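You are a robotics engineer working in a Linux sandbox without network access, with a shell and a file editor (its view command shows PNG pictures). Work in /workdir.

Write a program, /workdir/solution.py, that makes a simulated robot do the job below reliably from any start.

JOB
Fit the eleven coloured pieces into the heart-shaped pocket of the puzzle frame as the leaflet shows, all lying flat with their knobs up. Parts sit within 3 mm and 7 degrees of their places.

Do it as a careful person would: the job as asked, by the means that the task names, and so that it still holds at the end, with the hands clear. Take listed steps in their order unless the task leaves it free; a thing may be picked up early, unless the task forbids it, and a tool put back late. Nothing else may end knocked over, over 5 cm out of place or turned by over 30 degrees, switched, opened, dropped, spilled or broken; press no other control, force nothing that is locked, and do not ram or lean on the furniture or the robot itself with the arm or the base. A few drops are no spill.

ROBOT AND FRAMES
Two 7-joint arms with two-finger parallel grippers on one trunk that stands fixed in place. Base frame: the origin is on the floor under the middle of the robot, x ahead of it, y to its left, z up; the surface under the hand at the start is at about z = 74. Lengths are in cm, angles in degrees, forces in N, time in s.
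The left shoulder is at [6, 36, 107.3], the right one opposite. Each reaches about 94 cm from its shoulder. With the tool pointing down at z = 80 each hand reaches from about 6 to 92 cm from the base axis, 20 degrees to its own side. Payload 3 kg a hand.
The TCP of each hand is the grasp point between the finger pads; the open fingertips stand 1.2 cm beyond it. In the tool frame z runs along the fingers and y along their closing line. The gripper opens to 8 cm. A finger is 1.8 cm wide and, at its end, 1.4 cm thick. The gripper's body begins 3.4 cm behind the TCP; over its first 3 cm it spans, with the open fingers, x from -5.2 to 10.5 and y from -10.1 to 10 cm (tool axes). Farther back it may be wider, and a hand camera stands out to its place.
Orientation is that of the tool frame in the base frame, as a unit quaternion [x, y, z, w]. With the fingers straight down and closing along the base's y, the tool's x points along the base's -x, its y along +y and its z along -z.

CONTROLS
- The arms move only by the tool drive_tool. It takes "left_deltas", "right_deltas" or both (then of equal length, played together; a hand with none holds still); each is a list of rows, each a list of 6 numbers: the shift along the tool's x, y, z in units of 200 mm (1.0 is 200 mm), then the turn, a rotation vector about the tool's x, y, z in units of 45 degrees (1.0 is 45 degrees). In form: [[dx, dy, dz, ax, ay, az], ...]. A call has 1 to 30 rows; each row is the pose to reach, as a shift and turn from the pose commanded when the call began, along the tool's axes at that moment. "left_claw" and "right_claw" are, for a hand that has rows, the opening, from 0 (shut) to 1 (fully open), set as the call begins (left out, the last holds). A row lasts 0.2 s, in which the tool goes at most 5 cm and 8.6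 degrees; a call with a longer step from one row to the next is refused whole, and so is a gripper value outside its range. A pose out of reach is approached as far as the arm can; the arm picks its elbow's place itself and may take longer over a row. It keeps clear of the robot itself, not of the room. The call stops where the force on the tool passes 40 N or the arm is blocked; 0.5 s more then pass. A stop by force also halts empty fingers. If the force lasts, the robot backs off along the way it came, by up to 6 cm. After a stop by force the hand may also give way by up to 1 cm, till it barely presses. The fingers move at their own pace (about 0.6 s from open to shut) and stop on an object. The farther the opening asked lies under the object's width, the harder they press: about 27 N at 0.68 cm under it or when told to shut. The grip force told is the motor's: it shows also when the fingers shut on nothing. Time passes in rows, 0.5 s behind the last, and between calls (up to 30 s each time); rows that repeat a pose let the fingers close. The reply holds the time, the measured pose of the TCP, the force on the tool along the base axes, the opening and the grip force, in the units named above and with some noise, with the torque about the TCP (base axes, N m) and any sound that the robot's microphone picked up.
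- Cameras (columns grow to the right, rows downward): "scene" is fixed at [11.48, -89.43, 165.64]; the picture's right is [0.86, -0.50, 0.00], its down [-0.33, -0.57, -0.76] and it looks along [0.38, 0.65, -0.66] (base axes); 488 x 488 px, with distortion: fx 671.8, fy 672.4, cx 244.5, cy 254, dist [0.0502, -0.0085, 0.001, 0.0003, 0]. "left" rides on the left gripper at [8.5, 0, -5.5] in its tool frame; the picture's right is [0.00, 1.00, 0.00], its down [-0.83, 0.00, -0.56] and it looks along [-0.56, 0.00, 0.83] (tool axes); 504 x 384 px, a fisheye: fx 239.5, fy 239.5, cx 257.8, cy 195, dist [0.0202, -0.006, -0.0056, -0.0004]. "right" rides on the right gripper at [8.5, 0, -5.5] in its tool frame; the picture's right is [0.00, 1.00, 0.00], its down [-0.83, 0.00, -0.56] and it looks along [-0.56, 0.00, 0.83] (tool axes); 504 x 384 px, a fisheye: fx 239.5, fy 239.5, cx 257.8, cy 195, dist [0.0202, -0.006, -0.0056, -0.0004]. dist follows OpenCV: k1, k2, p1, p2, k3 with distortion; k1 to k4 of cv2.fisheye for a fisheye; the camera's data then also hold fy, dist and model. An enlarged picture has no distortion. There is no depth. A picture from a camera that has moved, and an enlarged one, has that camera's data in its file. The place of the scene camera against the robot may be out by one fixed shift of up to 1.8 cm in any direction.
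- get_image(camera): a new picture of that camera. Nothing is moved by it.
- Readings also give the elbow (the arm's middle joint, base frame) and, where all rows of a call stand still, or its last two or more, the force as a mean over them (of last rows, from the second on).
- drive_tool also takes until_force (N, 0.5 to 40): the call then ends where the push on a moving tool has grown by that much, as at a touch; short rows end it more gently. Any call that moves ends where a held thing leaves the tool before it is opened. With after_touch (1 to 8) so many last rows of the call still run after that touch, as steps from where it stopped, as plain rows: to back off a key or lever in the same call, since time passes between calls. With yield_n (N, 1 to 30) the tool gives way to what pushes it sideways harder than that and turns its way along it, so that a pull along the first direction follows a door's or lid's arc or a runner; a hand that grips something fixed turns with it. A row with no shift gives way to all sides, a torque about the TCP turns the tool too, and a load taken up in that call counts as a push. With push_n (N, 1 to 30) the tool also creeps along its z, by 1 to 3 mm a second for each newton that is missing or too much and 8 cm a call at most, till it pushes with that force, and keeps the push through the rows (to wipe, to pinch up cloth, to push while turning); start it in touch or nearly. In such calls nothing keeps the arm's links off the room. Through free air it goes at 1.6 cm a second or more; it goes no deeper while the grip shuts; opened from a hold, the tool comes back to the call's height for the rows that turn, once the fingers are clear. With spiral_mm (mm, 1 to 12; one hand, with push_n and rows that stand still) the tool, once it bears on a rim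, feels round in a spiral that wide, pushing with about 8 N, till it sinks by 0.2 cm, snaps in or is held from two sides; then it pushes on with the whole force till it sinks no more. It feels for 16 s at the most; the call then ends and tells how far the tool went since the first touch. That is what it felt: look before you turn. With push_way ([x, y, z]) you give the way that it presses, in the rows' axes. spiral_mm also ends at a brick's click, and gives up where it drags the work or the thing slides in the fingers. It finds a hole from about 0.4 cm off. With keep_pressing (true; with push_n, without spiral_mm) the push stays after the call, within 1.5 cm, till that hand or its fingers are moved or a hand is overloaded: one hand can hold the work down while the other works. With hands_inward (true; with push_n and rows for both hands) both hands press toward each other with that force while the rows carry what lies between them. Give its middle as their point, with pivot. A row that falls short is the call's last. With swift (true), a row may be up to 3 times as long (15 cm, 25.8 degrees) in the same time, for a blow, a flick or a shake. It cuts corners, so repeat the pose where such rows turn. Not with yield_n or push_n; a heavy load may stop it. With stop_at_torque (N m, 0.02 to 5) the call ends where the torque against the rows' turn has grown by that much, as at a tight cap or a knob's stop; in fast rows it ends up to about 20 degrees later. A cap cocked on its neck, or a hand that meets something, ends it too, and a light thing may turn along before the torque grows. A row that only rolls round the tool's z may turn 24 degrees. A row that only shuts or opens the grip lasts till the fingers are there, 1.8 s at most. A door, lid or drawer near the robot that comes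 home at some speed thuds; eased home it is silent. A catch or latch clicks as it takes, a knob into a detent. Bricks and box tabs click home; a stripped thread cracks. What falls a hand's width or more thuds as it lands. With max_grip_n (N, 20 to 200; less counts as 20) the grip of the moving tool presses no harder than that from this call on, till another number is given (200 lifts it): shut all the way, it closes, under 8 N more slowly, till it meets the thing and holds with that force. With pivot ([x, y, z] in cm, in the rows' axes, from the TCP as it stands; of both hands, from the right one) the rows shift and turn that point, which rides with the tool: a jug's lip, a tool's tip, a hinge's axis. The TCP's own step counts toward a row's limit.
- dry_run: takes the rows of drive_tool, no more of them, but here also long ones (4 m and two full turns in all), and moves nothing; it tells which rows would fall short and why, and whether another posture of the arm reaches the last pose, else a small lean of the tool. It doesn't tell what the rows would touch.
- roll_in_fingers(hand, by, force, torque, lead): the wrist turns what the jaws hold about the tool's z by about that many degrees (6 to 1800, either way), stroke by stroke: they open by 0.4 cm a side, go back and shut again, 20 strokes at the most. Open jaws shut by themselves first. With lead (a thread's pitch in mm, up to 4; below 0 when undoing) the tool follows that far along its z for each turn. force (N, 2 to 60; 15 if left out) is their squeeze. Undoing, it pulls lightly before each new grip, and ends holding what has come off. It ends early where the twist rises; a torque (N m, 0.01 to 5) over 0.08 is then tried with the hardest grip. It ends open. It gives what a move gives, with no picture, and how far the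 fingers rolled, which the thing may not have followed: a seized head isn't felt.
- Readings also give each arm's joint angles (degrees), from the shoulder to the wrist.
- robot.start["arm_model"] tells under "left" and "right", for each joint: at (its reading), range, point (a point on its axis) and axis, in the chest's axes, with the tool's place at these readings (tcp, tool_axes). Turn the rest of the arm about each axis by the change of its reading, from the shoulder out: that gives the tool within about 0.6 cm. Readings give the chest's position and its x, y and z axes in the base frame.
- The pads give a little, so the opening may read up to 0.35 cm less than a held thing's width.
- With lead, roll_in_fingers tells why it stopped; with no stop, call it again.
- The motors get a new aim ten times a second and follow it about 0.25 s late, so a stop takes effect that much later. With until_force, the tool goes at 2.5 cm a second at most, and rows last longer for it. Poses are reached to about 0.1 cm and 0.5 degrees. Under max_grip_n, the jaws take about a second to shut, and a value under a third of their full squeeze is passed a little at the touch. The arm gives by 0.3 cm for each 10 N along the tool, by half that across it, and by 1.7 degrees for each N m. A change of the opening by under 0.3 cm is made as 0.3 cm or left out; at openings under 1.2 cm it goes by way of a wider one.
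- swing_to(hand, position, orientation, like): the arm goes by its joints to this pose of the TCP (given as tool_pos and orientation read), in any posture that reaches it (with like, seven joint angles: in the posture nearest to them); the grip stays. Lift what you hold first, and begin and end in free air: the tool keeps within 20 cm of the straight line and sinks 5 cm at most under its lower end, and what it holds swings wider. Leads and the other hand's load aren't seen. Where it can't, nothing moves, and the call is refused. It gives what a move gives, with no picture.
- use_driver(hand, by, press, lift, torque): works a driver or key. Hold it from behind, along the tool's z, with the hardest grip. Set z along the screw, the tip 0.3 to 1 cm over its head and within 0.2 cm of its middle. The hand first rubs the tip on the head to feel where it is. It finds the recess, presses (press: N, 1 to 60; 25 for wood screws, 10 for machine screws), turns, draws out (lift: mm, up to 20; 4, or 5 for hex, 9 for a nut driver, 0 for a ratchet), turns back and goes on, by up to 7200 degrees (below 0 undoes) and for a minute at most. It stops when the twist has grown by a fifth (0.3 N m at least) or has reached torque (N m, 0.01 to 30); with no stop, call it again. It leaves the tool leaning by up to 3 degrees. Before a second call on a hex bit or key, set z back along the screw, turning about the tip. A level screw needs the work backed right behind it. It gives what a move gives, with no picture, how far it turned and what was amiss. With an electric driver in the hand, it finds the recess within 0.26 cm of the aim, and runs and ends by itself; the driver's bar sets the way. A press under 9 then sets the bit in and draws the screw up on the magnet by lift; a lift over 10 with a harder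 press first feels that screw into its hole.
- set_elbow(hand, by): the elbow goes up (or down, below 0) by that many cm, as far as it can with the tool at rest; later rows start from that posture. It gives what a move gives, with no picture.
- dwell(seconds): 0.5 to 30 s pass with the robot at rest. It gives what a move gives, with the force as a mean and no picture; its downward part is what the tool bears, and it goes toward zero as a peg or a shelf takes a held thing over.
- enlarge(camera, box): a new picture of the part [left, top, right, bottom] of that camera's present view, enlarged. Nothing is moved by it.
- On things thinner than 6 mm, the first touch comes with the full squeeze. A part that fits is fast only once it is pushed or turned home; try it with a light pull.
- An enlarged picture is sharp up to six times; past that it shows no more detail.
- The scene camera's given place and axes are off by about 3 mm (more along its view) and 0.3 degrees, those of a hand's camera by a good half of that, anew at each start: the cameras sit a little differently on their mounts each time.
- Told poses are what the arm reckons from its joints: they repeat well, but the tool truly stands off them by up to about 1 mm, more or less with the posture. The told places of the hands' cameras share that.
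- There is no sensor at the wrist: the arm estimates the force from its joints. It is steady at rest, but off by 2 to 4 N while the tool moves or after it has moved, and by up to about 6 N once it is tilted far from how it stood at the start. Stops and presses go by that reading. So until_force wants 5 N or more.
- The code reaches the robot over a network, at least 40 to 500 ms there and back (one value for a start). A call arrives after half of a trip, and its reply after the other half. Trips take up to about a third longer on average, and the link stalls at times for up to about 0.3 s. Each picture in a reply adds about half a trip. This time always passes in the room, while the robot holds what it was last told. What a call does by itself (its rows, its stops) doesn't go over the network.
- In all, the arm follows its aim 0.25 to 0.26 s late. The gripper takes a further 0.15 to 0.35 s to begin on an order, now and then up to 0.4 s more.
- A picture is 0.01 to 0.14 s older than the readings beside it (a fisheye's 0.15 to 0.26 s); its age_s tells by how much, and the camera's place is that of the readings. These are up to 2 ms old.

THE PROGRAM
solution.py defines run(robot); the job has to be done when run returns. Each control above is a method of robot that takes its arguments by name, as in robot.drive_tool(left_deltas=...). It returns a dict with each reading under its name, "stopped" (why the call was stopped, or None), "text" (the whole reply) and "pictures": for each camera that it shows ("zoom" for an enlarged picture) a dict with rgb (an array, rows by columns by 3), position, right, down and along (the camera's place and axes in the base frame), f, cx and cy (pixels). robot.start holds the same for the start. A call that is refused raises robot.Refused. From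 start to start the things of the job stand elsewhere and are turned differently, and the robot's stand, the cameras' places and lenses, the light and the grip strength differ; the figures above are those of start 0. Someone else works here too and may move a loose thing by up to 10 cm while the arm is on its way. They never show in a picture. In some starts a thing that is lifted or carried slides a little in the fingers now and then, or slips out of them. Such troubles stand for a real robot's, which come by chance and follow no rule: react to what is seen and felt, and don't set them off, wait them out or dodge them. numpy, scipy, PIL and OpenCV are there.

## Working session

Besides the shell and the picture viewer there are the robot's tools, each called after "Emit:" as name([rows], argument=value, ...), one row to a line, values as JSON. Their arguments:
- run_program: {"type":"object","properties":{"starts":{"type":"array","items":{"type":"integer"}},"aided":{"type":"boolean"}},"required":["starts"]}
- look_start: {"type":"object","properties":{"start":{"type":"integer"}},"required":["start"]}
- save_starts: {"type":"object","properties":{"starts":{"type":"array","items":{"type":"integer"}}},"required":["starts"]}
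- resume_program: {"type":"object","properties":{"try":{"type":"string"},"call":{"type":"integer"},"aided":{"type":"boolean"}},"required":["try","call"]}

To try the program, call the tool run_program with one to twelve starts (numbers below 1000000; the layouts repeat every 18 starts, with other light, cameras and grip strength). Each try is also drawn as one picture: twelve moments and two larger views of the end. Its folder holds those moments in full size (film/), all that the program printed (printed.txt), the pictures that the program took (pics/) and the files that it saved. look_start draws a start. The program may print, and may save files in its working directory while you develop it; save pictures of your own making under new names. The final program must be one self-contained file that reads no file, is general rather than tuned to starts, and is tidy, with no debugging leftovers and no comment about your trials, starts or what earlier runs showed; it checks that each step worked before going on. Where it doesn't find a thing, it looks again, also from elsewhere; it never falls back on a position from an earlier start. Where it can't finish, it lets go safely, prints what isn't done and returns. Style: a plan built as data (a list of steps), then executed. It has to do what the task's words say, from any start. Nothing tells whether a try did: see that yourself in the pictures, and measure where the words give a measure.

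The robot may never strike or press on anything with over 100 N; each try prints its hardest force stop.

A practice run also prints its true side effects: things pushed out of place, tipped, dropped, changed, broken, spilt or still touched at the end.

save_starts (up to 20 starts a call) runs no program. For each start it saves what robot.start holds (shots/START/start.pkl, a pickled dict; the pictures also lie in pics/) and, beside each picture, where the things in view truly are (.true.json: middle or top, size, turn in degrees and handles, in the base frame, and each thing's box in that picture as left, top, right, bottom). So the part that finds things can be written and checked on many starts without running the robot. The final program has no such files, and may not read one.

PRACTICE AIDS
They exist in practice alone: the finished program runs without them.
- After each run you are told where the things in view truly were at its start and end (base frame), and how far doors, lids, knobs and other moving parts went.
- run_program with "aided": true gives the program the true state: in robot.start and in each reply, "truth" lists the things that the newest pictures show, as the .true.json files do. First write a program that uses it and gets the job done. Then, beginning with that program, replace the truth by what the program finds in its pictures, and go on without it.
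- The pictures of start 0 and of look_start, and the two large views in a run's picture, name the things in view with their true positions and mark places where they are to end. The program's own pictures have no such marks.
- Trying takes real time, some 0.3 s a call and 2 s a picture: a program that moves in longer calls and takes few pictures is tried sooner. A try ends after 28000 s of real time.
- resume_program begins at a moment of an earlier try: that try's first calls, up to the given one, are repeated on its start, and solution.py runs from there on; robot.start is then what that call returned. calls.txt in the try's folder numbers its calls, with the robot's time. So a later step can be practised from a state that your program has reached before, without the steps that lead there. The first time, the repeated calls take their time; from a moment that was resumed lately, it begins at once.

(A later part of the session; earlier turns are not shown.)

```bash
cd /workdir; cat src/g_job.py
```

```text
# ---------------------------------------------------------------------------------- The job

# Aims are given for the left hand; the right hand takes their mirror image.
REST, REST_JOINTS = (41, 32, 106, -90, 0, 0), (6, -35, 1, 154, 1, 61, -84)
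LOOKOUTS = [(54, 22, 120, 0, 0, 0), (68, 24, 108, 0, 0, 0), (46, 22, 108, 0, 0, 0),
            (56, 30, 116, -25, 10, 0)]
CALIBRATION_TURNS = [(75, 10), (-10, 0), (-95, 25), (-180, 35)]  # Yaw from the arm's line, tilt.
# Heights over the pocket's floor at which a piece halts on its way in.
STAIRS = (1.6, 1.35, 1.05, 0.8, 0.55, 0.35)
# Shifts and turns that are tried in turn where a piece meets an edge on its way in.
NUDGES = [(0, 0, 0), (0, 0, 0), (0.07, 0, 0), (-0.07, 0, 0), (0, 0.07, 0), (0, -0.07, 0),
          (0, 0, 1.5), (0, 0, -1.5)]
HANDOVER = (48, 0)  # Both hands reach this spot in any turn.
DETOUR = 14  # The cost of laying a piece down on its way.
SWEEP = 2.6  # How far a finger draws a knob over that lies just out of reach.
ATTEMPTS = 10  # For each step of the plan; an impasse counts as three.


class Job:
    """The steps of the plan, and the moves that they are made of."""

    def __init__(self, robot):
        self.troubles = (Mishap, robot.Refused)
        self.arms = {name: Arm(robot, name) for name in ("left", "right")}
        self.world = World()
        self.arm = self.arms["left"]  # The arm at work,
        self.held = None  # the name of the piece in its fingers,
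        self.grip = None  # and that piece's pose in the tool frame.
        self.pinched = False  # If so, the grip is the pose in which the piece will fall flat.
        self.due = {}  # The pieces whose turn has come, with the grasps tried on each.
        self.laid = []  # Poses in which pieces have been laid down.
        self.last_seen = {}  # Where pieces were when they were lost from sight.
        self.last_yaw = 0.0  # The hand's turn in the last look from above.
        self.calibrated = False

    # Moving

    def travel(self, arm, goal, opening=None):
        """Rise, go over everything to a goal and stay at a safe height there."""
        arm.lift_to(self.world.cruise)
        waypoints = self.world.route(arm, arm.aim, goal)
        if waypoints is None:
            raise Mishap(f"the {arm.name} hand finds no free way")
        arm.move(*waypoints, opening=opening)
        arm.raise_elbow()

    def go_to_post(self, arm, post):
        if norm(arm.own(post) - arm.aim) > 1:
            self.travel(arm, arm.own(post))

    def retire(self, arm):
        """Take an arm to its rest, out of the other's way and into a fresh posture."""
        if norm(arm.own(REST) - arm.aim) > 1:
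            aim = arm.aim
            line = aim[:2] - arm.shoulder[:2]
            aim[:2] -= unit(line) * max(0, norm(line) - 72)
            aim[2] = max(aim[2], self.world.cruise + 7.5)
            with suppress(Mishap):
                self.travel(arm, aim)
            with suppress(Mishap):
                arm.lift_to(aim[2])
            arm.swing(arm.own(REST), REST_JOINTS)

    def make_way_for(self, arm):
        for other in self.arms.values():
            if other is not arm:
                self.retire(other)

    def arms_in_turn(self):
        return sorted(self.arms.values(), key=lambda arm: arm is not self.arm)

    def can_visit(self, arm, stops):
        """Whether an arm can come down on each of these aims in turn."""
        waypoints = [arm.aim]
        for stop in stops:
            route = self.world.route(arm, waypoints[-1], stop)
            if route is None:
                return False
            waypoints += [*route, stop]
        self.make_way_for(arm)
        return arm.could_reach(waypoints[1:])

    # Looking

    def survey(self):
        """Find the leaflet, the frame and all loose pieces, from further lookouts if need be."""
        world = self.world
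        known, world.loose = world.loose, {}
        for lookout in LOOKOUTS:
            for arm in self.arms_in_turn():
                self.go_to_post(arm, lookout)
            views = {arm: arm.photograph() for arm in self.arms.values()}
            leaflet = spot_leaflet(views.values(), world.table)
            world.leaflet = world.leaflet if leaflet is None else leaflet
            missing = ["leaflet"] if world.leaflet is None else []
            missing += [] if self.find_frame(views) else ["frame"]
            if not missing:
                self.find_pieces(views, known)
                missing = self.missing_pieces()
            if not missing:
                return self.set_bounds()
        raise Impasse("not found: " + ", ".join(missing))

    def set_bounds(self):
        """Keep hands and elbows near the stretch of the table where the pieces first lay."""
        world = self.world
        if not self.due:
            sideways = [body[1, 3] for body in world.loose.values()] + [-28, 28]
            world.sides = (min(sideways) - 17, max(sideways) + 17)
            for arm in self.arms.values():
                arm.elbow_room = max(3, max(np.multiply(world.sides, arm.side)) - 45)

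    def missing_pieces(self):
        return [name for name in PIECES if name not in self.world.pieces()]

    def best_placed(self, views, point):
        """The arms whose views show a point, the nearest first."""
        arms = [arm for arm, view in views.items() if view.shows(point[None])[0]]
        return sorted(arms, key=lambda arm: norm(views[arm].eye - point))

    def find_frame(self, views):
        world = self.world
        rough = spot_frame(views.values(), world.table)
        for arm in [] if rough is None else self.best_placed(views, rough[:3, 3]):
            world.frame = rough
            view = arm.zoom(rough[:3, 3] + (0, 0, RIM), 16)
            frame, share = world.refine(view, None, rough, (0.5, 0.5, 0.3, 2), (12, 8, 4, 2))
            if share > 0.5:
                world.frame = pose(*frame[:2, 3], world.table, place_of(frame)[3])
                return True
        return False

    def find_pieces(self, views, known):
        """Look at the patches of the missing pieces' colours, first from afar, then closely."""
        world = self.world
        screens = [leaflet_solid(world.leaflet), world.frame_solid()]
        spots = spot_pieces(views.values(), world.table, screens, world.sides)
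        for name in self.missing_pieces():
            self.find_on_table(views, name, spots[name], known.get(name))
        if self.missing_pieces():
            spots = spot_pieces(views.values(), world.table, screens[:1], world.sides)
        for name in self.missing_pieces():
            places = spots[name][:2]
            if name in self.last_seen:
                quarters = carry(world.frame, at_height(BORDER / 2, 0))[:, :2]
                places += [self.last_seen[name], *quarters]
            self.find_fallen(name, places)

    def find_on_table(self, views, name, spots, known):
        """Find a piece that lies flat; the place where it was lost is left for a close look."""
        world = self.world
        if name in self.last_seen:
            spots = [spot for spot in spots if norm(spot - self.last_seen[name]) > 3]
        elif known is not None:
            if any(norm(spot - known[:2, 3]) < 1.5 for spot in spots):
                world.loose[name] = known
                return
            spots = [known[:2, 3], *spots]
        for spot in spots[:4]:
            middle = np.r_[spot, world.table + THICKNESS]
            for arm in self.best_placed(views, middle)[:1]:
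                body, share = world.identify(arm.zoom(middle, 5.5), name, (*spot, world.table))
                if share > LIKELY:
                    world.loose[name] = body
                    return

    def find_fallen(self, name, places):
        """Look closely at each place, from up to three sides where the piece seems to be."""
        world = self.world
        for place in places:
            fits = []
            while len(fits) < 3 and all(LIKELY < share < SURE for _, share in fits):
                view = self.look_at(np.r_[place, world.table + 2], 9)
                if view is None:
                    break
                fits.append(world.identify_fallen(view, name, place))
                place = fits[-1][0][:2, 3]
            body, share = max(fits, key=lambda fit: fit[1], default=(None, 0))
            if share > LIKELY + 0.1:
                world.enter(name, body)
                return

    def look_at(self, point, radius):
        """A view of a disc from above, if possible from another side than the last; or None."""
        tools, options = pose(*point) @ VANTAGES, []
        for arm in self.arms.values():
            aims = arm.aim_for(tools)
            costs = (self.world.cost(arm, tools, WIDE) + 4 * (arm is not self.arm)
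                     + 2 * np.cos(np.radians(aims[:, 3] - self.last_yaw - 45)))
            options += [(cost, arm, aim) for cost, aim in zip(costs, aims) if np.isfinite(cost)]
        for _, arm, aim in sorted(options, key=lambda option: option[0]):
            if self.can_visit(arm, [aim]):
                self.arm, self.last_yaw = arm, aim[3]
                self.travel(arm, aim, WIDE)
                return arm.zoom(point, radius)
        return None

    def calibrate(self, hand):
        """Measure how a camera sits on its hand, and the table's height, on the frame's edges."""
        arm = self.arm = self.arms[hand]
        world, views = self.world, []
        self.make_way_for(arm)
        arm.mount_error = np.eye(4)
        line = world.frame[:2, 3] - arm.shoulder[:2]
        for turn, tilt in CALIBRATION_TURNS:
            xy = arm.shoulder[:2] + unit(line) * min(norm(line), 77 if turn < -150 else 68)
            yaw = np.degrees(np.arctan2(line[1], line[0])) + arm.side * turn
            self.travel(arm, np.array([*xy, world.table + 20, yaw, tilt, 0]))
            views.append(arm.zoom(world.frame[:3, 3] + (0, 0, RIM), 13))

        def placing(numbers):
            """The frame moves by four numbers, the camera by six, and each view a little more."""
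            errors = numbers[4:10] + numbers[10:].reshape(-1, 6)
            return [view.camera @ inv(view.camera @ pose(*error)) @ world.frame @ pose(*numbers[:4])
                    for view, error in zip(views, errors)]

        spread = [0.5, 0.5, 0.04 if self.calibrated else 0.5, 2] + [0.2] * 6
        spread += [0.02, 0.02, 0.02, 0.04, 0.04, 0.04] * len(views)
        edges = [world.edges_of(view, None, world.frame) for view in views]
        numbers, share = fit_edges(views, edges, placing, spread, (16, 10, 6, 3, 2, 2))
        if share < 0.85:
            raise Mishap("the frame isn't where it was")
        arm.mount_error = pose(*numbers[4:10])
        world.frame = world.frame @ pose(*numbers[:4])
        world.set_table(world.frame[2, 3])
        self.calibrated = True

    def inspect_pocket(self, view):
        """Measure the frame and the pieces in it anew; gives those that are seen to lie flat."""
        world = self.world
        held = {self.held: view.tool @ self.grip} if self.held else {}
        frame, share = world.refine(view, None, world.frame, (0.2, 0.2, 0.03, 1),
                                    (8, 5, 3, 2, 2), held)
        if share < 0.6:
            raise Mishap("the frame isn't where it was")
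        world.frame, seen = frame, []
        for name in world.seated:
            body, share = world.remeasure(view, name, held)
            if share > 0.6:
                world.seated[name] = inv(frame) @ body
                seen.append(name)
        return seen

    def review(self):
        """Look into the pocket from two sides; gives the error of each piece in it."""
        world = self.world
        errors = {name: [] for name in world.seated}
        for _ in range(2):
            view = self.look_at(world.frame[:3, 3] + (0, 0, RIM), 10)
            if view is None:
                raise Mishap("no hand can look into the frame")
            for name in self.inspect_pocket(view):
                errors[name].append(error_of(name, world.seated[name]))
        errors = {name: np.mean(found, axis=0) for name, found in errors.items() if found}
        self.reject([name for name in world.seated
                     if name not in errors or not acceptable(errors[name])])
        return errors

    def reject(self, names):
        """Strike pieces from the list of those in their places."""
        for name in names:
            self.last_seen[name] = (self.world.frame @ self.world.seated.pop(name))[:2, 3]
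        if names:
            raise Mishap("not seen lying flat and in place: " + ", ".join(names))

    def inspect_grip(self, view=None):
        """Measure how the held piece sits in the fingers; False if it can't be made out."""
        arm, name, world = self.arm, self.held, self.world
        self.feel_grip()
        if self.pinched:
            return False
        view = view or arm.zoom(carry(arm.tool @ self.grip, np.array([(0, 0, 1.2)]))[0], 4.2)

        def refine(grip, spread, reaches):
            def placing(numbers):
                x, y, z, spin, pitch, roll = numbers
                return [view.tool @ pose(x, y, z, 0, pitch, roll) @ grip @ pose(0, 0, 0, spin)]

            edges = world.edges_of(view, name, view.tool @ grip)
            numbers, share = fit_edges([view], [edges], placing, spread, reaches)
            return inv(view.tool) @ placing(numbers)[0], share

        grip, share = refine(self.grip, (0.03, 0.015, 0.015, 0.7, 0.2, 0.1), (5, 3, 2, 2))
        if share < 0.8:
            slips = grid([0, 0.4, 0.8], range(-24, 25, 8), range(-20, 21, 10))
            guesses = (view.tool @ pose(0, 0, 0, 0, slips[:, 1]) @ self.grip
                       @ pose(0, 0, -slips[:, 0], slips[:, 2]))
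            ranked = view.rank([(body, world.edges_of(view, name, body)) for body in guesses], 0.06)
            for body in [view.tool @ grip, *ranked[:6]]:
                other = inv(view.tool) @ body
                other = pose(0, self.grip[1, 3] - other[1, 3]) @ other
                other, _ = refine(other, (0.2, 0.015, 0.2, 5, 4, 0.1), (10, 6, 4))
                other, fitting = refine(other, (0.1, 0.015, 0.1, 2, 2, 0.1), (3, 2, 2))
                if fitting > share + 0.08:
                    grip, share = other, fitting
        if share > 0.55:
            self.grip = grip
        return share > 0.55

    def grip_is_sound(self):
        low, high = (0.8, 7.5) if self.pinched else (1.0, 1.5)
        return low < self.arm.opening < high

    def feel_grip(self):
        if not self.grip_is_sound():
            raise Mishap(f"the {self.held} piece isn't in the fingers as it should be")

    # Planning

    def grasp_costs(self, arm, name, body, sweep=0.0):
        """For each grasp, the cost of taking the piece at a pose and of putting it in its place."""
        world = self.world
        tools = body @ GRASPS @ pose(0, sweep)
        take = world.cost(arm, tools, WIDE + 1.8 * abs(sweep), name, world.on_frame(body))
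        put = np.full(len(GRASPS), np.inf)
        able = np.isfinite(take)
        put[able] = world.cost(arm, world.frame @ home_of(name) @ GRASPS[able], NARROW, name, True)
        return take, 1.5 * put

    def choose_grasp(self, name):
        """An arm, a grasp and a sweep that bring a piece to its place or, failing that, nearer.

        With a sweep the hand comes down that far to a side, and a finger draws the knob over.
        """
        world, body = self.world, self.world.loose[name]
        for sweeps in ([0.0], [-SWEEP, SWEEP]):
            options = []
            for arm, sweep in product(self.arms.values(), sweeps):
                take, put = self.grasp_costs(arm, name, body, sweep)
                starts = arm.aim_for(body @ GRASPS @ pose(0, sweep))
                ends = arm.aim_for(world.frame @ home_of(name) @ GRASPS)
                turning = np.abs(ends[:, 3] - starts[:, 3]) + np.abs(starts[:, 3] - arm.aim[3])
                for grasp in self.due[name]:
                    take += 3 * np.exp(-norm(GRASPS - grasp, axis=(1, 2)) ** 2 / 0.1)
                choices = [(1, take + DETOUR)]
                choices += [(2, take + put + turning / 400)] if is_level(body) else []
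                for legs, costs in choices:
                    options += [(costs[k], arm, GRASPS[k], sweep, [starts[k], ends[k]][:legs])
                                for k in np.argsort(costs)[:12] if np.isfinite(costs[k])]
            for _, arm, grasp, sweep, stops in sorted(options, key=lambda option: option[0]):
                if self.can_visit(arm, stops):
                    return arm, grasp, sweep
        raise Mishap(f"no hand reaches the {name} piece")

    def choose_pinch(self, name):
        """An arm, a grasp and an opening for a piece that has tipped over."""
        world, body, options = self.world, self.world.loose[name], []
        tools, extra, opening = pinches(name, body)
        for arm in self.arms.values():
            costs = world.cost(arm, tools, opening, name) + extra
            options += [(cost, arm, tool) for cost, tool in zip(costs, tools) if np.isfinite(cost)]
        for _, arm, tool in sorted(options, key=lambda option: option[0]):
            if self.can_visit(arm, [arm.aim_for(tool)]):
                return arm, inv(body) @ tool, opening
        raise Mishap(f"no hand reaches the {name} piece")

    def choose_spot(self, distance):
        """A pose on the table for the held piece, if possible one from which it goes home.

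        It should be at least that distance from the frame, and unlike those chosen before.
        """
        arm, name, world = self.arm, self.held, self.world
        spots, turns = world.free_spots(name), np.arange(-180, 180, 20)
        bodies = pose(*spots.T[:, :, None], place_of(arm.command @ self.grip)[3] + turns)
        costs = arm.strain(bodies @ inv(self.grip)) + np.abs(turns) / 200
        costs += norm(spots[:, :2] - HANDOVER, axis=1)[:, None] / 4
        costs += 2 * (distance - distance_to(world.frame_solid(), spots))[:, None].clip(0)
        for body in self.laid[-3:]:
            costs += 4 * np.exp(-norm((bodies - body) * (6, 6, 6, 1), axis=(2, 3)) ** 2 / 30)
        bodies = bodies.reshape(-1, 4, 4)[np.argsort(costs, axis=None)[:150]]
        bodies = bodies[np.isfinite(world.cost(arm, bodies @ inv(self.grip), WIDE, name))][:24]

        def onward(body):
            costs = [sum(self.grasp_costs(other, name, body)).min() for other in self.arms.values()]
            return min(*costs, DETOUR)

        for body in [*sorted(bodies[:8], key=onward), *bodies[8:]]:
            if self.can_visit(arm, [arm.aim_for(body @ inv(self.grip))]):
                self.laid.append(body)
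                return body
        raise Mishap(f"there is no free spot for the {name} piece")

    def can_deliver(self):
        """Whether the piece can go to its place the way it is held."""
        tool = self.world.frame @ home_of(self.held) @ inv(self.grip)
        cost = self.world.cost(self.arm, tool[None], NARROW, self.held, True)[0]
        return 1.5 * cost < DETOUR and self.can_visit(self.arm, [self.arm.aim_for(tool)])

    # Handling

    def reach_for(self, name, arm, grasp, opening):
        """Bring the open fingers to a loose piece; False if it lies otherwise than was thought."""
        world = self.world
        self.arm, expected = arm, world.loose[name]
        self.travel(arm, arm.aim_for(expected @ grasp), opening)
        self.last_seen[name] = expected[:2, 3]
        view = arm.zoom(carry(expected, np.array([(0, 0, THICKNESS)]))[0], 5)
        if is_level(expected):
            body, share = world.identify(view, name, expected[:3, 3])
        else:
            body, share = world.best_fit(view, name, [expected], UNBOUND, (16, 10, 6, 3))
        if share < LIKELY:
            raise Mishap(f"the {name} piece isn't where it was")
        world.loose[name] = body
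        if np.abs((body - expected) * (7, 7, 7, 1)).max() > 1:
            return False
        aim = np.r_[arm.aim_for(body @ grasp)[:5], arm.aim[5]]
        arm.move(above(aim, 2.5), step=1.5)
        arm.move(aim, step=0.5, until_force=15)
        return True

    def pick(self, name):
        """Take a loose piece by its knob and lift it."""
        arm, grasp, sweep = self.choose_grasp(name)
        if self.reach_for(name, arm, grasp @ pose(0, sweep), WIDE + 1.8 * abs(sweep)):
            self.due[name].append(grasp)
            self.held, self.grip, self.pinched = name, inv(grasp), False
            for opening in (6.0, 4.0, 2.0, 0.0) if sweep else (0.0,):
                arm.set_fingers(opening)
            self.feel_grip()
            self.measure_grip(self.world.loose.pop(name))
            arm.lift_to(self.world.cruise)
            self.feel_grip()

    def pinch(self, name):
        """Take a piece that has tipped over by its faces and lift it."""
        arm, grasp, opening = self.choose_pinch(name)
        if self.reach_for(name, arm, grasp, opening):
            arm.pluck()
            self.held, self.pinched = name, True
            self.grip = inv(laying_for(np.sign(grasp[2, 1]), min(8, arm.opening + 4)))
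            self.feel_grip()
            arm.lift_to(self.world.cruise)

    def measure_grip(self, body):
        """Measure the piece in the shut fingers while it still lies, near a pose."""
        arm = self.arm
        view, share = arm.zoom(body[:3, 3] + (0, 0, THICKNESS), 4.2), 0
        if is_level(body):
            body = pose(*-arm.tool[:2, 1] * (inv(arm.tool) @ body)[1, 3]) @ body
            body, share = self.world.refine(view, self.held, body, (0.1, 0.1, 0.02, 2),
                                            (12, 8, 4, 2, 2))
            self.grip = inv(view.tool) @ body
        if share < 0.7:
            self.inspect_grip(view)

    def let_go(self, opening):
        """Open the fingers and lift the hand away."""
        self.last_seen[self.held] = self.arm.tool[:2, 3]
        self.held = None
        self.arm.set_fingers(opening)
        self.arm.lift_to(self.world.cruise)

    def set_down(self, distance=0):
        """Lay the held piece on a free spot of the table, that far from the frame if possible."""
        arm, name = self.arm, self.held
        self.inspect_grip()
        body = self.choose_spot(distance)
        self.travel(arm, arm.aim_for(body @ inv(self.grip)))
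        self.inspect_grip()
        aim = arm.aim_for(body @ inv(self.grip))
        arm.move(above(aim, 2.0), step=1.5)
        with suppress(Mishap):  # The piece may touch the table before the move ends.
            arm.move(aim, step=0.3, until_force=10)
        self.world.loose[name] = body
        self.let_go(min(8, arm.opening + 4) if self.pinched else WIDE)

    def steer(self, body, bias):
        """Move the held piece to a pose, and learn from the arm's miss what to add next time.

        Gives that miss: x, y and z, and the turn about the vertical.
        """
        arm = self.arm
        aim = arm.aim_for(body @ inv(self.grip))
        aim[:4] += bias
        arm.move(aim, step=1.0)
        miss = place_of(arm.tool @ self.grip) - place_of(body)
        miss[3] = wrap(miss[3])
        bias -= 0.5 * miss * (1, 1, 0, 1)
        return miss

    def lower_in(self, nudge):
        """Lower the held piece into its gap in small steps; False if it meets an edge."""
        arm, world = self.arm, self.world
        entry, seat, room = world.ways_in(self.held)
        entry = world.frame @ entry @ pose(*nudge[:2], 0, nudge[2])
        self.steer(entry @ pose(0, 0, 1.9), np.zeros(4))
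        if not self.inspect_grip():
            return False
        bias, misses = np.zeros(4), []
        for height in STAIRS:
            for _ in range(4 if height == STAIRS[1] else 1):
                misses.append(self.steer(entry @ pose(0, 0, height), bias))
                if norm(misses[-1][:2]) + 0.05 * abs(misses[-1][3]) < max(0.5 * room, 0.035):
                    break
            if misses[-1][2] - misses[:2][-1][2] > 0.16:
                return False
        bias[2] = -misses[-1][2]
        self.inspect_grip()
        body = inv(entry) @ arm.tool @ self.grip
        if lean_of(body) > 3 or body[2, 3] > STAIRS[-1] + 0.2:
            return False
        for height in (0.15, 0.05):
            self.steer(world.frame @ seat @ pose(0, 0, height), bias)
        return True

    def insert(self):
        """Carry the held piece to the frame and put it in its place."""
        arm, name, world = self.arm, self.held, self.world
        self.travel(arm, arm.aim_for(world.frame @ home_of(name) @ inv(self.grip)))
        for nudge in NUDGES:
            middle = (world.frame @ home_of(name))[:3, 3] + (0, 0, THICKNESS)
            if not self.inspect_grip():
                raise Mishap(f"the {name} piece can't be made out in the fingers")
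            self.inspect_pocket(arm.zoom(middle, 9))
            if self.lower_in(nudge):
                x, y, _, yaw = place_of(inv(world.frame) @ arm.tool @ self.grip)
                world.seated[name] = pose(x, y, FLOOR, yaw)
                self.let_go(NARROW)
                seen = self.inspect_pocket(arm.zoom(middle, 8))
                if name not in seen or not acceptable(error_of(name, world.seated[name])):
                    self.reject([name])
                return
            arm.lift_to(world.cruise)
        raise Mishap(f"the {name} piece doesn't go in")

    def bring_home(self, name):
        """Bring a piece to its place, by way of the table where one grasp won't do."""
        for _ in range(8):
            body = self.world.loose[name]
            (self.pinch if lean_of(body) > TIPPED else self.pick)(name)
            if self.held and is_level(body) and self.can_deliver():
                return self.insert()
            if self.held:
                self.set_down()
        raise Mishap(f"no hand brings the {name} piece to its place")

    def catch_up(self):
        """Put in all pieces whose turn has come, in their order."""
        for name in self.due:
            if name not in self.world.seated:
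                self.bring_home(name)

    def free_hands(self):
        """Get the hands empty and clear of everything."""
        arm = self.arm
        if self.held and not self.grip_is_sound():
            self.let_go(max(WIDE, min(8, arm.opening + 1)))
        for other in self.arms_in_turn():
            with suppress(Mishap):
                other.lift_to(self.world.cruise + (0 if self.held else 4))
            if other.stalled:
                self.retire(other)
        if self.held:
            self.set_down(distance=15)

    def recover(self):
        """Find out how things stand after a mishap."""
        self.free_hands()
        self.survey()
        if self.world.seated and not any(map(self.world.on_frame, self.world.loose.values())):
            self.review()

    # Steps, besides survey and calibrate

    def fit(self, name):
        self.due.setdefault(name, [])
        self.catch_up()

    def check(self):
        """Make sure that every piece lies flat and in its place."""
        self.catch_up()
        for name, error in self.review().items():
            print(f"{name}: {10 * norm(error[:2]):.1f} mm and {abs(error[2]):.1f} degrees off")

    def withdraw(self):
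        self.free_hands()
        for arm in self.arms_in_turn():
            self.retire(arm)

    def carry_out(self, step, *arguments):
        """Do a step; after a mishap, look over the table again and try once more."""
        attempts = 0
        while attempts < ATTEMPTS:
            try:
                if attempts and step != "withdraw":
                    self.recover()
                getattr(self, step)(*arguments)
                return True
            except self.troubles as mishap:
                print(" ".join([step, *arguments]) + f": {mishap}")
                attempts += 3 if isinstance(mishap, Impasse) else 1
        return False


def run(robot):
    job = Job(robot)
    for index, step in enumerate(PLAN):
        if not job.carry_out(*step):
            job.carry_out("withdraw")
            print("Not done:", "; ".join(" ".join(left) for left in PLAN[index:]))
            return
    print("All eleven pieces lie in their places.")
```

```bash
cd /workdir; cat src/e_arm.py src/f_world.py
```

```text
# ------------------------------------------------------------------------------------- Arms

class Mishap(Exception):
    """Something went otherwise than planned; the step may be tried again."""


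class Impasse(Mishap):
    """A mishap that is likely to come again, so it is worth fewer attempts."""


def tool_pose(aims):
    x, y, z, yaw, tilt, roll = np.moveaxis(aims, -1, 0)
    return pose(x, y, z, yaw, 180 + tilt, roll)


def above(aim, height):
    return aim + (0, 0, height, 0, 0, 0)


def in_rows(start, tools):
    """Poses as rows of drive_tool, for a tool that is commanded to the pose start."""
    moves = inv(start) @ tools
    turns = Rotation.from_matrix(moves[:, :3, :3]).as_rotvec(degrees=True)
    for k in range(1, len(turns)):
        if norm(turns[k] - turns[k - 1]) > 180:  # The turn goes on past half a circle.
            turns[k] -= 360 * unit(turns[k])
    return np.hstack([moves[:, :3, 3] / 20, turns / 45]).tolist()


def between(waypoints, step, turn=8.0):
    """Aims along waypoints, at most a step and a turn apart, easing in and out."""
    legs = np.diff(waypoints, axis=0)
    turns = np.hypot(np.abs(legs[:, 3]) + np.abs(legs[:, 5]), legs[:, 4])
    sizes = np.maximum(norm(legs[:, :3], axis=1) / step, turns / turn)
    marks = np.r_[0, np.cumsum(sizes + 1e-6)]
    count = int(marks[-1]) + 3
    speeds = np.minimum(3, np.minimum(np.arange(1, count + 1), np.arange(count, 0, -1)))
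    times = np.cumsum(speeds) / speeds.sum() * marks[-1]
    return np.column_stack([np.interp(times, marks, values) for values in np.transpose(waypoints)])


class Arm:
    """One arm with its gripper and camera."""

    def __init__(self, robot, name):
        self.robot, self.name = robot, name
        self.side = 1 if name == "left" else -1
        self.shoulder = SHOULDER * (1, self.side, 1)
        self.lens = robot.start["pictures"][name]
        self.mount_error = np.eye(4)
        self.reading = robot.start
        self.command = self.tool
        self.stalled = False  # Whether a move has fallen short in the present posture.
        self.elbow_room = 3.0  # How much farther out than the shoulder the elbow may go.

    @property
    def tool(self):
        """The measured pose of the tool."""
        tool = pose(*self.reading[self.name + "_tool_pos"])
        tool[:3, :3] = Rotation.from_quat(self.reading[self.name + "_orientation"]).as_matrix()
        return tool

    @property
    def opening(self):
        return self.reading[self.name + "_grip_width"]

    @property
    def aim(self):
        return self.aim_for(self.command)

    def aim_for(self, tools):
        """The aims for tool poses, with the yaw that the last joint can take."""
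        x, y, z = np.moveaxis(tools[..., :3, 3], -1, 0)
        middle = np.degrees(np.arctan2(y - self.shoulder[1], x - self.shoulder[0])) - 45 * self.side
        yaw = np.degrees(np.arctan2(-tools[..., 1, 0], -tools[..., 0, 0]))
        tilt = np.degrees(np.arcsin(tools[..., 2, 0].clip(-1, 1)))
        roll = np.degrees(np.arctan2(-tools[..., 2, 1], -tools[..., 2, 2]))
        return np.stack([x, y, z, middle + wrap(yaw - middle), tilt, roll], -1)

    def own(self, aim):
        """This arm's version of an aim that is given for the left one."""
        return np.multiply(aim, (1, self.side, 1, self.side, 1, self.side), dtype=float)

    def strain(self, tools):
        """How near to its limits the arm is at tool poses: 0 is at ease, inf out of reach."""
        across, sideways, fingers, place = np.moveaxis(tools[..., :3, :], -1, 0)
        flange = place - TOOL_LENGTH * fingers - self.shoulder
        out = unit(flange - fingers * (flange * fingers).sum(-1, keepdims=True))
        wrist = flange - WRIST_OFFSET * out
        span = norm(wrist, axis=-1)
        corner = (span ** 2 + FOREARM ** 2 - UPPER_ARM ** 2) / (2 * span * FOREARM)
        slope = np.arccos(corner.clip(-1, 1)) - np.arcsin(wrist[..., 2] / span) + np.radians(12)
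        forearm = unit(wrist * (1, 1, 0)) * np.cos(slope)[..., None]
        forearm[..., 2] = -np.sin(slope)
        bend = np.degrees(np.arctan2((forearm * out).sum(-1), (forearm * fingers).sum(-1)))
        skew = np.degrees(np.arcsin((forearm * np.cross(fingers, out)).sum(-1)))
        roll = np.degrees(np.arctan2(-(out * sideways).sum(-1), -(out * across).sum(-1)))
        roll = wrap(self.side * roll + 45)  # From the middle of the last joint's range.
        twist = np.abs(roll) + np.abs(skew)
        elbow_out = (0.45 * self.side * wrist[..., 1] + 0.075 * (25 - roll).clip(0)
                     + 0.7 * (twist - 135).clip(0) * (roll < 0))
        excesses = [(np.abs(span - 46) - 18) / 4, (twist - 110) / 30,
                    (20 + np.abs(skew) - bend) / 20, elbow_out - self.elbow_room]
        cost = (np.clip(excesses, 0, None) ** 2).sum(0)
        able = ((span > 24) & (span < 71.6) & (twist < 154) & (bend > -22) & (bend < 150)
                & (self.side * place[..., 1] > -20))
        return np.where(able, cost, np.inf)

    def could_reach(self, waypoints):
        """Whether the robot itself finds that the tool can pass through these aims."""
        aims = [self.aim]
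        for waypoint in waypoints:
            count = int(abs(waypoint[3] - aims[-1][3]) / 60) + 1
            aims.extend(np.linspace(aims[-1], waypoint, count + 1)[1:])
        rows = in_rows(self.command, tool_pose(np.array(aims[1:])))
        try:
            reply = self.robot.dry_run(**{self.name + "_deltas": rows})
        except self.robot.Refused:
            return False
        return not any("would fall short" in key for key in reply)

    def drive(self, tools, opening=None, **options):
        """The reply to one call that goes through these poses."""
        options[self.name + "_deltas"] = in_rows(self.command, np.array(tools))
        if opening is not None:
            options[self.name + "_claw"] = opening / 8
        return self.robot.drive_tool(**options)

    def follow(self, tools, opening=None, **options):
        """Drive through any number of poses, one for each row."""
        for first in range(0, len(tools), 30):
            part = tools[first:first + 30]
            self.arrive(self.drive(part, opening, **options), part[-1])

    def arrive(self, reply, goal):
        """Take in the reply to a move; a stop on the way is a mishap."""
        self.reading, self.command = reply, goal
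        if reply["stopped"] or np.abs((goal - self.tool) * (8, 8, 8, 1)).max() > 1.0:
            self.command, self.stalled = self.tool, not reply["stopped"]
            reason = reply["stopped"] or "the pose wasn't reached"
            kind = Mishap if "left the tool" in reason else Impasse
            raise kind(f"the {self.name} hand stopped short: {reason}")

    def move(self, *waypoints, step=4.5, **options):
        aims = between([self.aim, *waypoints], step)
        self.follow(tool_pose(np.array([*aims, aims[-1]])), **options)

    def lift_to(self, z):
        """Go straight up, with the tool turned as it is."""
        if self.command[2, 3] < z - 0.3:
            climb = between([np.zeros(6), above(np.zeros(6), z - self.command[2, 3])], 1.5)
            self.follow(pose(*climb.T) @ self.command)

    def swing(self, aim, joints):
        """Go to an aim by the joints, into the posture that is nearest to these angles."""
        goal = tool_pose(aim)
        turn = Rotation.from_matrix(goal[:3, :3]).as_quat()
        self.arrive(self.robot.swing_to(hand=self.name, position=aim[:3].tolist(),
                                        orientation=turn.tolist(), like=list(joints)), goal)
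        self.stalled = False

    def raise_elbow(self):
        """Bring the elbow back over the arm's line if it has wandered to a side."""
        line = unit(self.command[:2, 3] - self.shoulder[:2])
        elbow = self.reading[self.name + "_elbow"] - self.shoulder
        if abs(line[0] * elbow[1] - line[1] * elbow[0]) > 6:
            self.reading = self.robot.set_elbow(hand=self.name, by=15)

    def set_fingers(self, opening):
        self.follow([self.command], opening)

    def pluck(self):
        """Shut the fingers, giving way to what they turn upright, and lift it a little."""
        self.drive([self.command] * 12, 0, yield_n=7)
        self.reading = self.drive(pose(0, 0, [0.5, 1.5, 2.5, 3, 3]) @ self.command)
        self.command = self.tool

    def photograph(self):
        picture = self.robot.get_image(camera=self.name)["pictures"][self.name]
        return View(picture, self.mount_error, self.opening)

    def zoom(self, middle, radius):
        """An enlarged view of a level disc."""
        disc = middle + at_height(circle(radius, 24), 0)
        pixels = project(self.lens, carry(inv(self.tool @ CAMERA @ self.mount_error), disc))
        size = np.array(self.lens["rgb"].shape[1::-1])
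        half = np.clip(np.ptp(pixels, axis=0).max() / 2, 24, size.min() / 2 - 20)
        centre = np.clip((pixels.min(0) + pixels.max(0)) / 2, half, size - half)
        box = [int(value) for value in (*(centre - half), *(centre + half))]
        picture = self.robot.enlarge(camera=self.name, box=box)["pictures"]["zoom"]
        return View(picture, self.mount_error, self.opening)


# ------------------------------------------------------------------------- What stands where

WIDE, NARROW = 3.2, 2.2  # Openings for taking a knob and for letting go among other knobs.
HAND_SKIN = np.vstack([skin(box, 1.3) for box in HAND])
UNBOUND = (0.4, 0.4, 0.8, 5, 8, 8)  # How far off a guess at a fallen piece's pose may be.
TIPPED = 60  # A piece that leans more than this is pinched, not taken by its knob.
LAYING_ROLL = 35  # A pinched piece is let go this far from upright.
PLAY = 0.03  # The gap between the visible edges of two things that touch.
LIKELY, SURE = 0.65, 0.88  # Shares of a piece's edges that fit a view.


def knob_grasps():
    """Tool poses that take a knob with the fingertips just over the piece, in its frame."""
    yaw, tilt = grid(range(0, 360, 5), [0, 8, 15, 22, 29, 35, 40, 45]).T
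    sine, cosine = np.sin(np.radians(tilt)), np.cos(np.radians(tilt))
    height = THICKNESS + 0.25 + 1.2 * cosine + 0.9 * sine
    return pose(0, 0, 0, yaw) @ pose(0.6 * sine, 0, height, 0, 180 + tilt)


def pinches(name, body):
    """Tool poses that take a tipped piece above its knob, their costs and the opening."""
    outline = along_sides(PIECES[name].outline, 0.2, np.zeros(3))[0]
    faces = [at_height(outline, z) for z in (0, THICKNESS)]
    points = carry(body, np.vstack([KNOB_CORNERS, *faces]))
    level = points[:len(KNOB_CORNERS) // 2, 2].max() + 0.25
    heading = pose(0, 0, 0, np.degrees(np.arctan2(body[1, 2], body[0, 2])))
    along, across, _ = carry(inv(heading), points[points[:, 2] > level - 0.3]).T
    yaw, tilt, aside, higher = grid([-90, 90], range(0, 46, 9), [-0.7, 0, 0.7], [0, 0.4]).T
    height = level + higher + 1.2 * np.cos(np.radians(tilt)) + 0.9 * np.sin(np.radians(tilt))
    tools = pose((along.min() + along.max()) / 2, across.mean() + aside, height, yaw, 180 + tilt)
    return heading @ tools, 2 * np.abs(aside) + 6 * higher, min(8, np.ptp(along) + 1.8)


def laying_for(side, opening):
    """The tool pose that lets a pinched piece fall flat at the origin.

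    The side (1 or -1) tells toward which end of the tool's y the knob points.
    """
    sine, cosine = np.sin(np.radians(LAYING_ROLL)), np.cos(np.radians(LAYING_ROLL))
    height = 0.35 + 1.2 * cosine + (opening / 2 + 1.45) * sine
    return pose(0, 0, height, 0, 180, -side * LAYING_ROLL)


GRASPS = knob_grasps()
# Tool poses from which the camera sees the origin well.
VANTAGES = pose(0, 0, 0, *grid(range(0, 360, 30), range(180, 221, 10)).T) @ pose(0, 0, -17)
# Turns that are spread evenly over all that a fallen piece can take.
TUMBLES = (pose(0, 0, 0, 137.5 * np.arange(140), np.degrees(np.arccos(np.linspace(1, -1, 140))))
           @ pose(0, 0, 0, np.arange(0, 360, 15))[:, None]).reshape(-1, 4, 4)


def home_of(name):
    """A piece's pose in the frame, as the leaflet shows it."""
    return pose(*PIECES[name].home, FLOOR)


def error_of(name, body):
    """The shift (x, y) and the turn from a piece's place to a pose in the frame."""
    return place_of(inv(home_of(name)) @ body)[[0, 1, 3]]


def is_level(body):
    return lean_of(body) < 0.5


def acceptable(error):
    return norm(error[:2]) < 0.26 and abs(error[2]) < 5


def outline_of(name, body):
    return carry(body, at_height(np.array(PIECES[name].outline), 0))[..., :2]


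class World:
    """What is known of the things on the table, and what is measured of them in views."""

    def __init__(self):
        self.table = TABLE
        self.frame = self.leaflet = None
        self.loose = {}  # Poses in the base frame.
        self.seated = {}  # Poses in the puzzle frame.
        self.sides = (-np.inf, np.inf)  # The hands keep between these values of y.

    def pieces(self, but=None):
        seated = {name: self.frame @ body for name, body in self.seated.items()}
        return {name: body for name, body in {**self.loose, **seated}.items() if name != but}

    @property
    def cruise(self):
        """The tool's height at which a held piece clears all knobs."""
        bases = [body[2, 3] for body in self.loose.values()]
        return max([self.table + FLOOR, *bases]) + KNOB_TOP + 4.5

    def on_frame(self, body):
        return depth_in(BORDER, (inv(self.frame) @ body)[:2, 3]) > 0

    def set_table(self, z):
        self.loose = {name: pose(0, 0, z - self.table) @ body for name, body in self.loose.items()}
        self.table = z

    def enter(self, name, body):
        """Take note of a piece that was found in any pose."""
        x, y, z, yaw = place_of(body)
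        ground = min((0, FLOOR, RIM, FLOOR + THICKNESS), key=lambda up: abs(self.table + up - z))
        if lean_of(body) < (3 if ground else 8):
            body = pose(x, y, self.table + ground, yaw)
        local = inv(self.frame) @ body
        if is_level(body) and ground == FLOOR and acceptable(error_of(name, local)):
            self.seated[name] = pose(*local[:2, 3], FLOOR, place_of(local)[3])
        else:
            self.loose[name] = body

    def frame_solid(self):
        return prism(BORDER, 0, RIM) @ inv(self.frame)

    def leeway(self, tools, opening, name=None, over_frame=False):
        """How far the hand, at each of these poses, is from all things but the named piece."""
        fingers = [skin(box, 0.6) for box in finger_boxes(opening)]
        points = carry(tools, np.vstack([HAND_SKIN, *fingers]))
        gaps = np.minimum(points[..., 1] - self.sides[0], self.sides[1] - points[..., 1])
        gaps = np.minimum(gaps, points[..., 2] - self.table)
        if self.leaflet is not None:
            gaps = np.minimum(gaps, distance_to(leaflet_solid(self.leaflet), points) - 0.7)
        low = points[..., 2] < self.cruise - 2
        if low.any():
            solids = [knob_solid(body) for body in self.pieces(but=name).values()]
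            solids += [] if over_frame else [self.frame_solid()]
            gaps[low] = np.min([gaps[low], *(distance_to(s, points[low]) for s in solids)], axis=0)
        return gaps.min(-1)

    def cost(self, arm, tools, opening, name=None, over_frame=False):
        """How awkward tool poses are; inf where they won't do."""
        slants = np.abs(arm.aim_for(tools)[:, 4:])
        costs = arm.strain(tools) + slants @ (0.1, 0.3)
        costs[slants.max(1) > 50] = np.inf
        able = np.isfinite(costs)
        if able.any():
            leeway = self.leeway(tools[able], opening, name, over_frame)
            costs[able] += np.where(leeway > 0.2, 5 * (1.2 - leeway).clip(0) ** 2, np.inf)
        return costs

    def route(self, arm, start, goal):
        """Waypoints at a safe height from one aim to another, or None if there are none."""
        ends = np.array([start, goal])
        ends[:, 2] = ends[:, 2].clip(self.cruise)
        reach = ends[:, :2] - arm.shoulder[:2]
        best, least = None, np.inf
        for detour, limit in enumerate((100, 78, 70, 62)):
            inner = ends.copy()
            inner[:, :2] -= unit(reach) * (norm(reach, axis=1, keepdims=True) - limit).clip(0)
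            inner[:, 4] *= limit > 75
            waypoints = [ends[0], *inner, ends[1]]
            tools = tool_pose(between(waypoints, 3.0))
            cost = arm.strain(tools)[2:].max() + detour
            if cost < least:
                leeway = self.leeway(tools, WIDE)
                if leeway.min() > min(leeway[0], leeway[-1]) - 0.3 or leeway.min() > 1.5:
                    best, least = waypoints, cost
        return best

    def free_spots(self, name):
        """Places on the table with room for a piece."""
        spots = at_height(grid(np.arange(40, 86, 2.5), np.arange(-40, 41, 2.5)), self.table)
        room = np.minimum(distance_to(self.frame_solid(), spots) - 6.5,
                          distance_to(leaflet_solid(self.leaflet), spots) - 9)
        for body in self.pieces(but=name).values():
            room = np.minimum(room, norm(spots - body[:3, 3], axis=1) - 8.5)
        return spots[room > 0]

    def ways_in(self, name):
        """Where to lower a piece into the pocket and where to slide it then, in the frame."""
        shifts = np.arange(-0.26, 0.27, 0.02)
        moves = grid(shifts, shifts, np.arange(-2, 2.1, 0.5))
        bodies = home_of(name) @ pose(*moves[:, :2].T, 0, moves[:, 2])
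        outlines = outline_of(name, bodies)
        room = np.minimum(depth_in(HEART, outlines).min(1), gap_between(outlines, NOTCH))
        for other, body in self.seated.items():
            room = np.minimum(room, gap_between(outlines, outline_of(other, body)))
        room -= PLAY
        detour = norm((moves - PIECES[name].snug) * (1, 1, 0.05), axis=1)
        entry = np.argmax(room.clip(None, 0.16) - 0.05 * detour)
        seat = np.argmin(detour + 10 * (-room).clip(0))
        return bodies[entry], bodies[seat], room[entry]

    def visible(self, view, edges, body, name, others):
        """The edges of a body that neither the hand, the frame nor other pieces hide."""
        points = carry(body, edges.points)
        near = {other: at for other, at in others.items()
                if other != name and norm(points - at[:3, 3], axis=1).min(initial=99) < 9}
        kept = view.shows(points)
        kept &= ~hidden(view.eye, points, [body_solid(*item) for item in near.items()])
        kept &= ~hidden(view.eye, points, [knob_solid(at) for at in near.values()], 0.12)
        if name is not None:
            local, eye = carry(inv(self.frame), points), view.eye_from(self.frame)
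            on_top = local + (eye - local) * (RIM - local[:, 2:]) / (eye[2] - local[:, 2:])
            kept &= ((local[:, 2] > RIM) | (depth_in(BORDER, on_top[:, :2]) < 0)
                     | (depth_in(HEART, on_top[:, :2]) > 0.05))
        return edges.only(kept)

    def edges_of(self, view, name, body, held=None):
        """The visible edges of a piece, or of the frame if there is no name."""
        eye = view.eye_from(body)
        edges = frame_edges(eye) if name is None else piece_edges(name, eye)
        return self.visible(view, edges, body, name, {**self.pieces(), **(held or {})})

    def refine(self, view, name, body, spread, reaches, held=None):
        """A body's pose fitted to a view, and the share of its visible edges that fit."""
        edges = self.edges_of(view, name, body, held)
        change, share = fit_edges([view], [edges], lambda numbers: [body @ pose(*numbers)],
                                  spread, reaches)
        return body @ pose(*change), share

    def is_blurred(self, name):
        """Whether a seated piece is as dark as the gaps round it and hemmed in by others."""
        outline = outline_of(name, self.seated[name])
        gaps = [gap_between(outline, outline_of(other, body))
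                for other, body in self.seated.items() if other != name]
        return max(PIECES[name].colour) < 0.3 and np.less(gaps, 0.5).sum() >= 4

    def remeasure(self, view, name, held):
        """The pose of a seated piece in a view, and the share of its edges that fit."""
        body = self.frame @ self.seated[name]
        if self.is_blurred(name):
            return body, self.refine(view, name, body, (0.05, 0.05, 0, 0.6), (6, 6), held)[1]
        near = self.refine(view, name, body, (0.03, 0.03, 0, 0.6), (4, 3, 2, 2), held)
        far = self.refine(view, name, body, (0.15, 0.15, 0, 2), (10, 6, 4, 2, 2), held)
        return far if far[1] > near[1] + 0.1 else near

    def sunk(self, name, body):
        """How deep a piece at this pose would be in the table or in the frame's base."""
        points = carry(inv(self.frame) @ body, np.vstack([corners_of(name), KNOB_CORNERS]))
        in_frame = np.minimum(FLOOR - points[:, 2], depth_in(BORDER, points[:, :2]))
        return max(0, in_frame.max(), -points[:, 2].min())

    def best_fit(self, view, name, guesses, spread, reaches):
        """The pose of a piece that fits a view best, from guesses, and how well it fits."""
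        fits = []
        for body in guesses:
            body, _ = self.refine(view, name, body, spread, reaches)
            body, share = self.refine(view, name, body, np.multiply(spread, 0.5), (3, 2, 2))
            in_sight = (self.edges_of(view, name, body).weights.sum()
                        / piece_edges(name, view.eye_from(body)).weights.sum())
            share *= min(1, in_sight / 0.8) * np.clip(1.25 - self.sunk(name, body) / 2, 0, 1)
            fits.append((body, share))
        return max(fits, key=lambda fit: fit[1])

    def identify(self, view, name, place):
        """The best fit of a piece that lies level near a place."""
        guesses = pose(*place, np.arange(0, 360, 5))
        ranked = view.rank([(body, self.edges_of(view, name, body)) for body in guesses], 0.22)
        give = 0.06 * (view.eye[2] < self.table + 25)  # Only a near view tells the height.
        return self.best_fit(view, name, ranked[:5], (0.3, 0.3, give, 4), (8, 5, 3))

    def identify_fallen(self, view, name, xy):
        """The best fit of a piece that lies any way up near xy."""
        level = self.identify(view, name, (*xy, self.table))
        if level[1] > SURE and not self.on_frame(level[0]):
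            return level
        ground = self.table + 1.5 * self.on_frame(pose(*xy, self.table))
        lowest = carry(TUMBLES, np.vstack([corners_of(name), KNOB_CORNERS]))[..., 2].min(1)
        guesses = [(body, piece_edges(name, view.eye_from(body)))
                   for body in pose(*xy, ground - lowest) @ TUMBLES]
        ranked = view.rank(guesses, 0.35, name)
        return self.best_fit(view, name, ranked[:60], UNBOUND, (12, 8, 5, 3))
```

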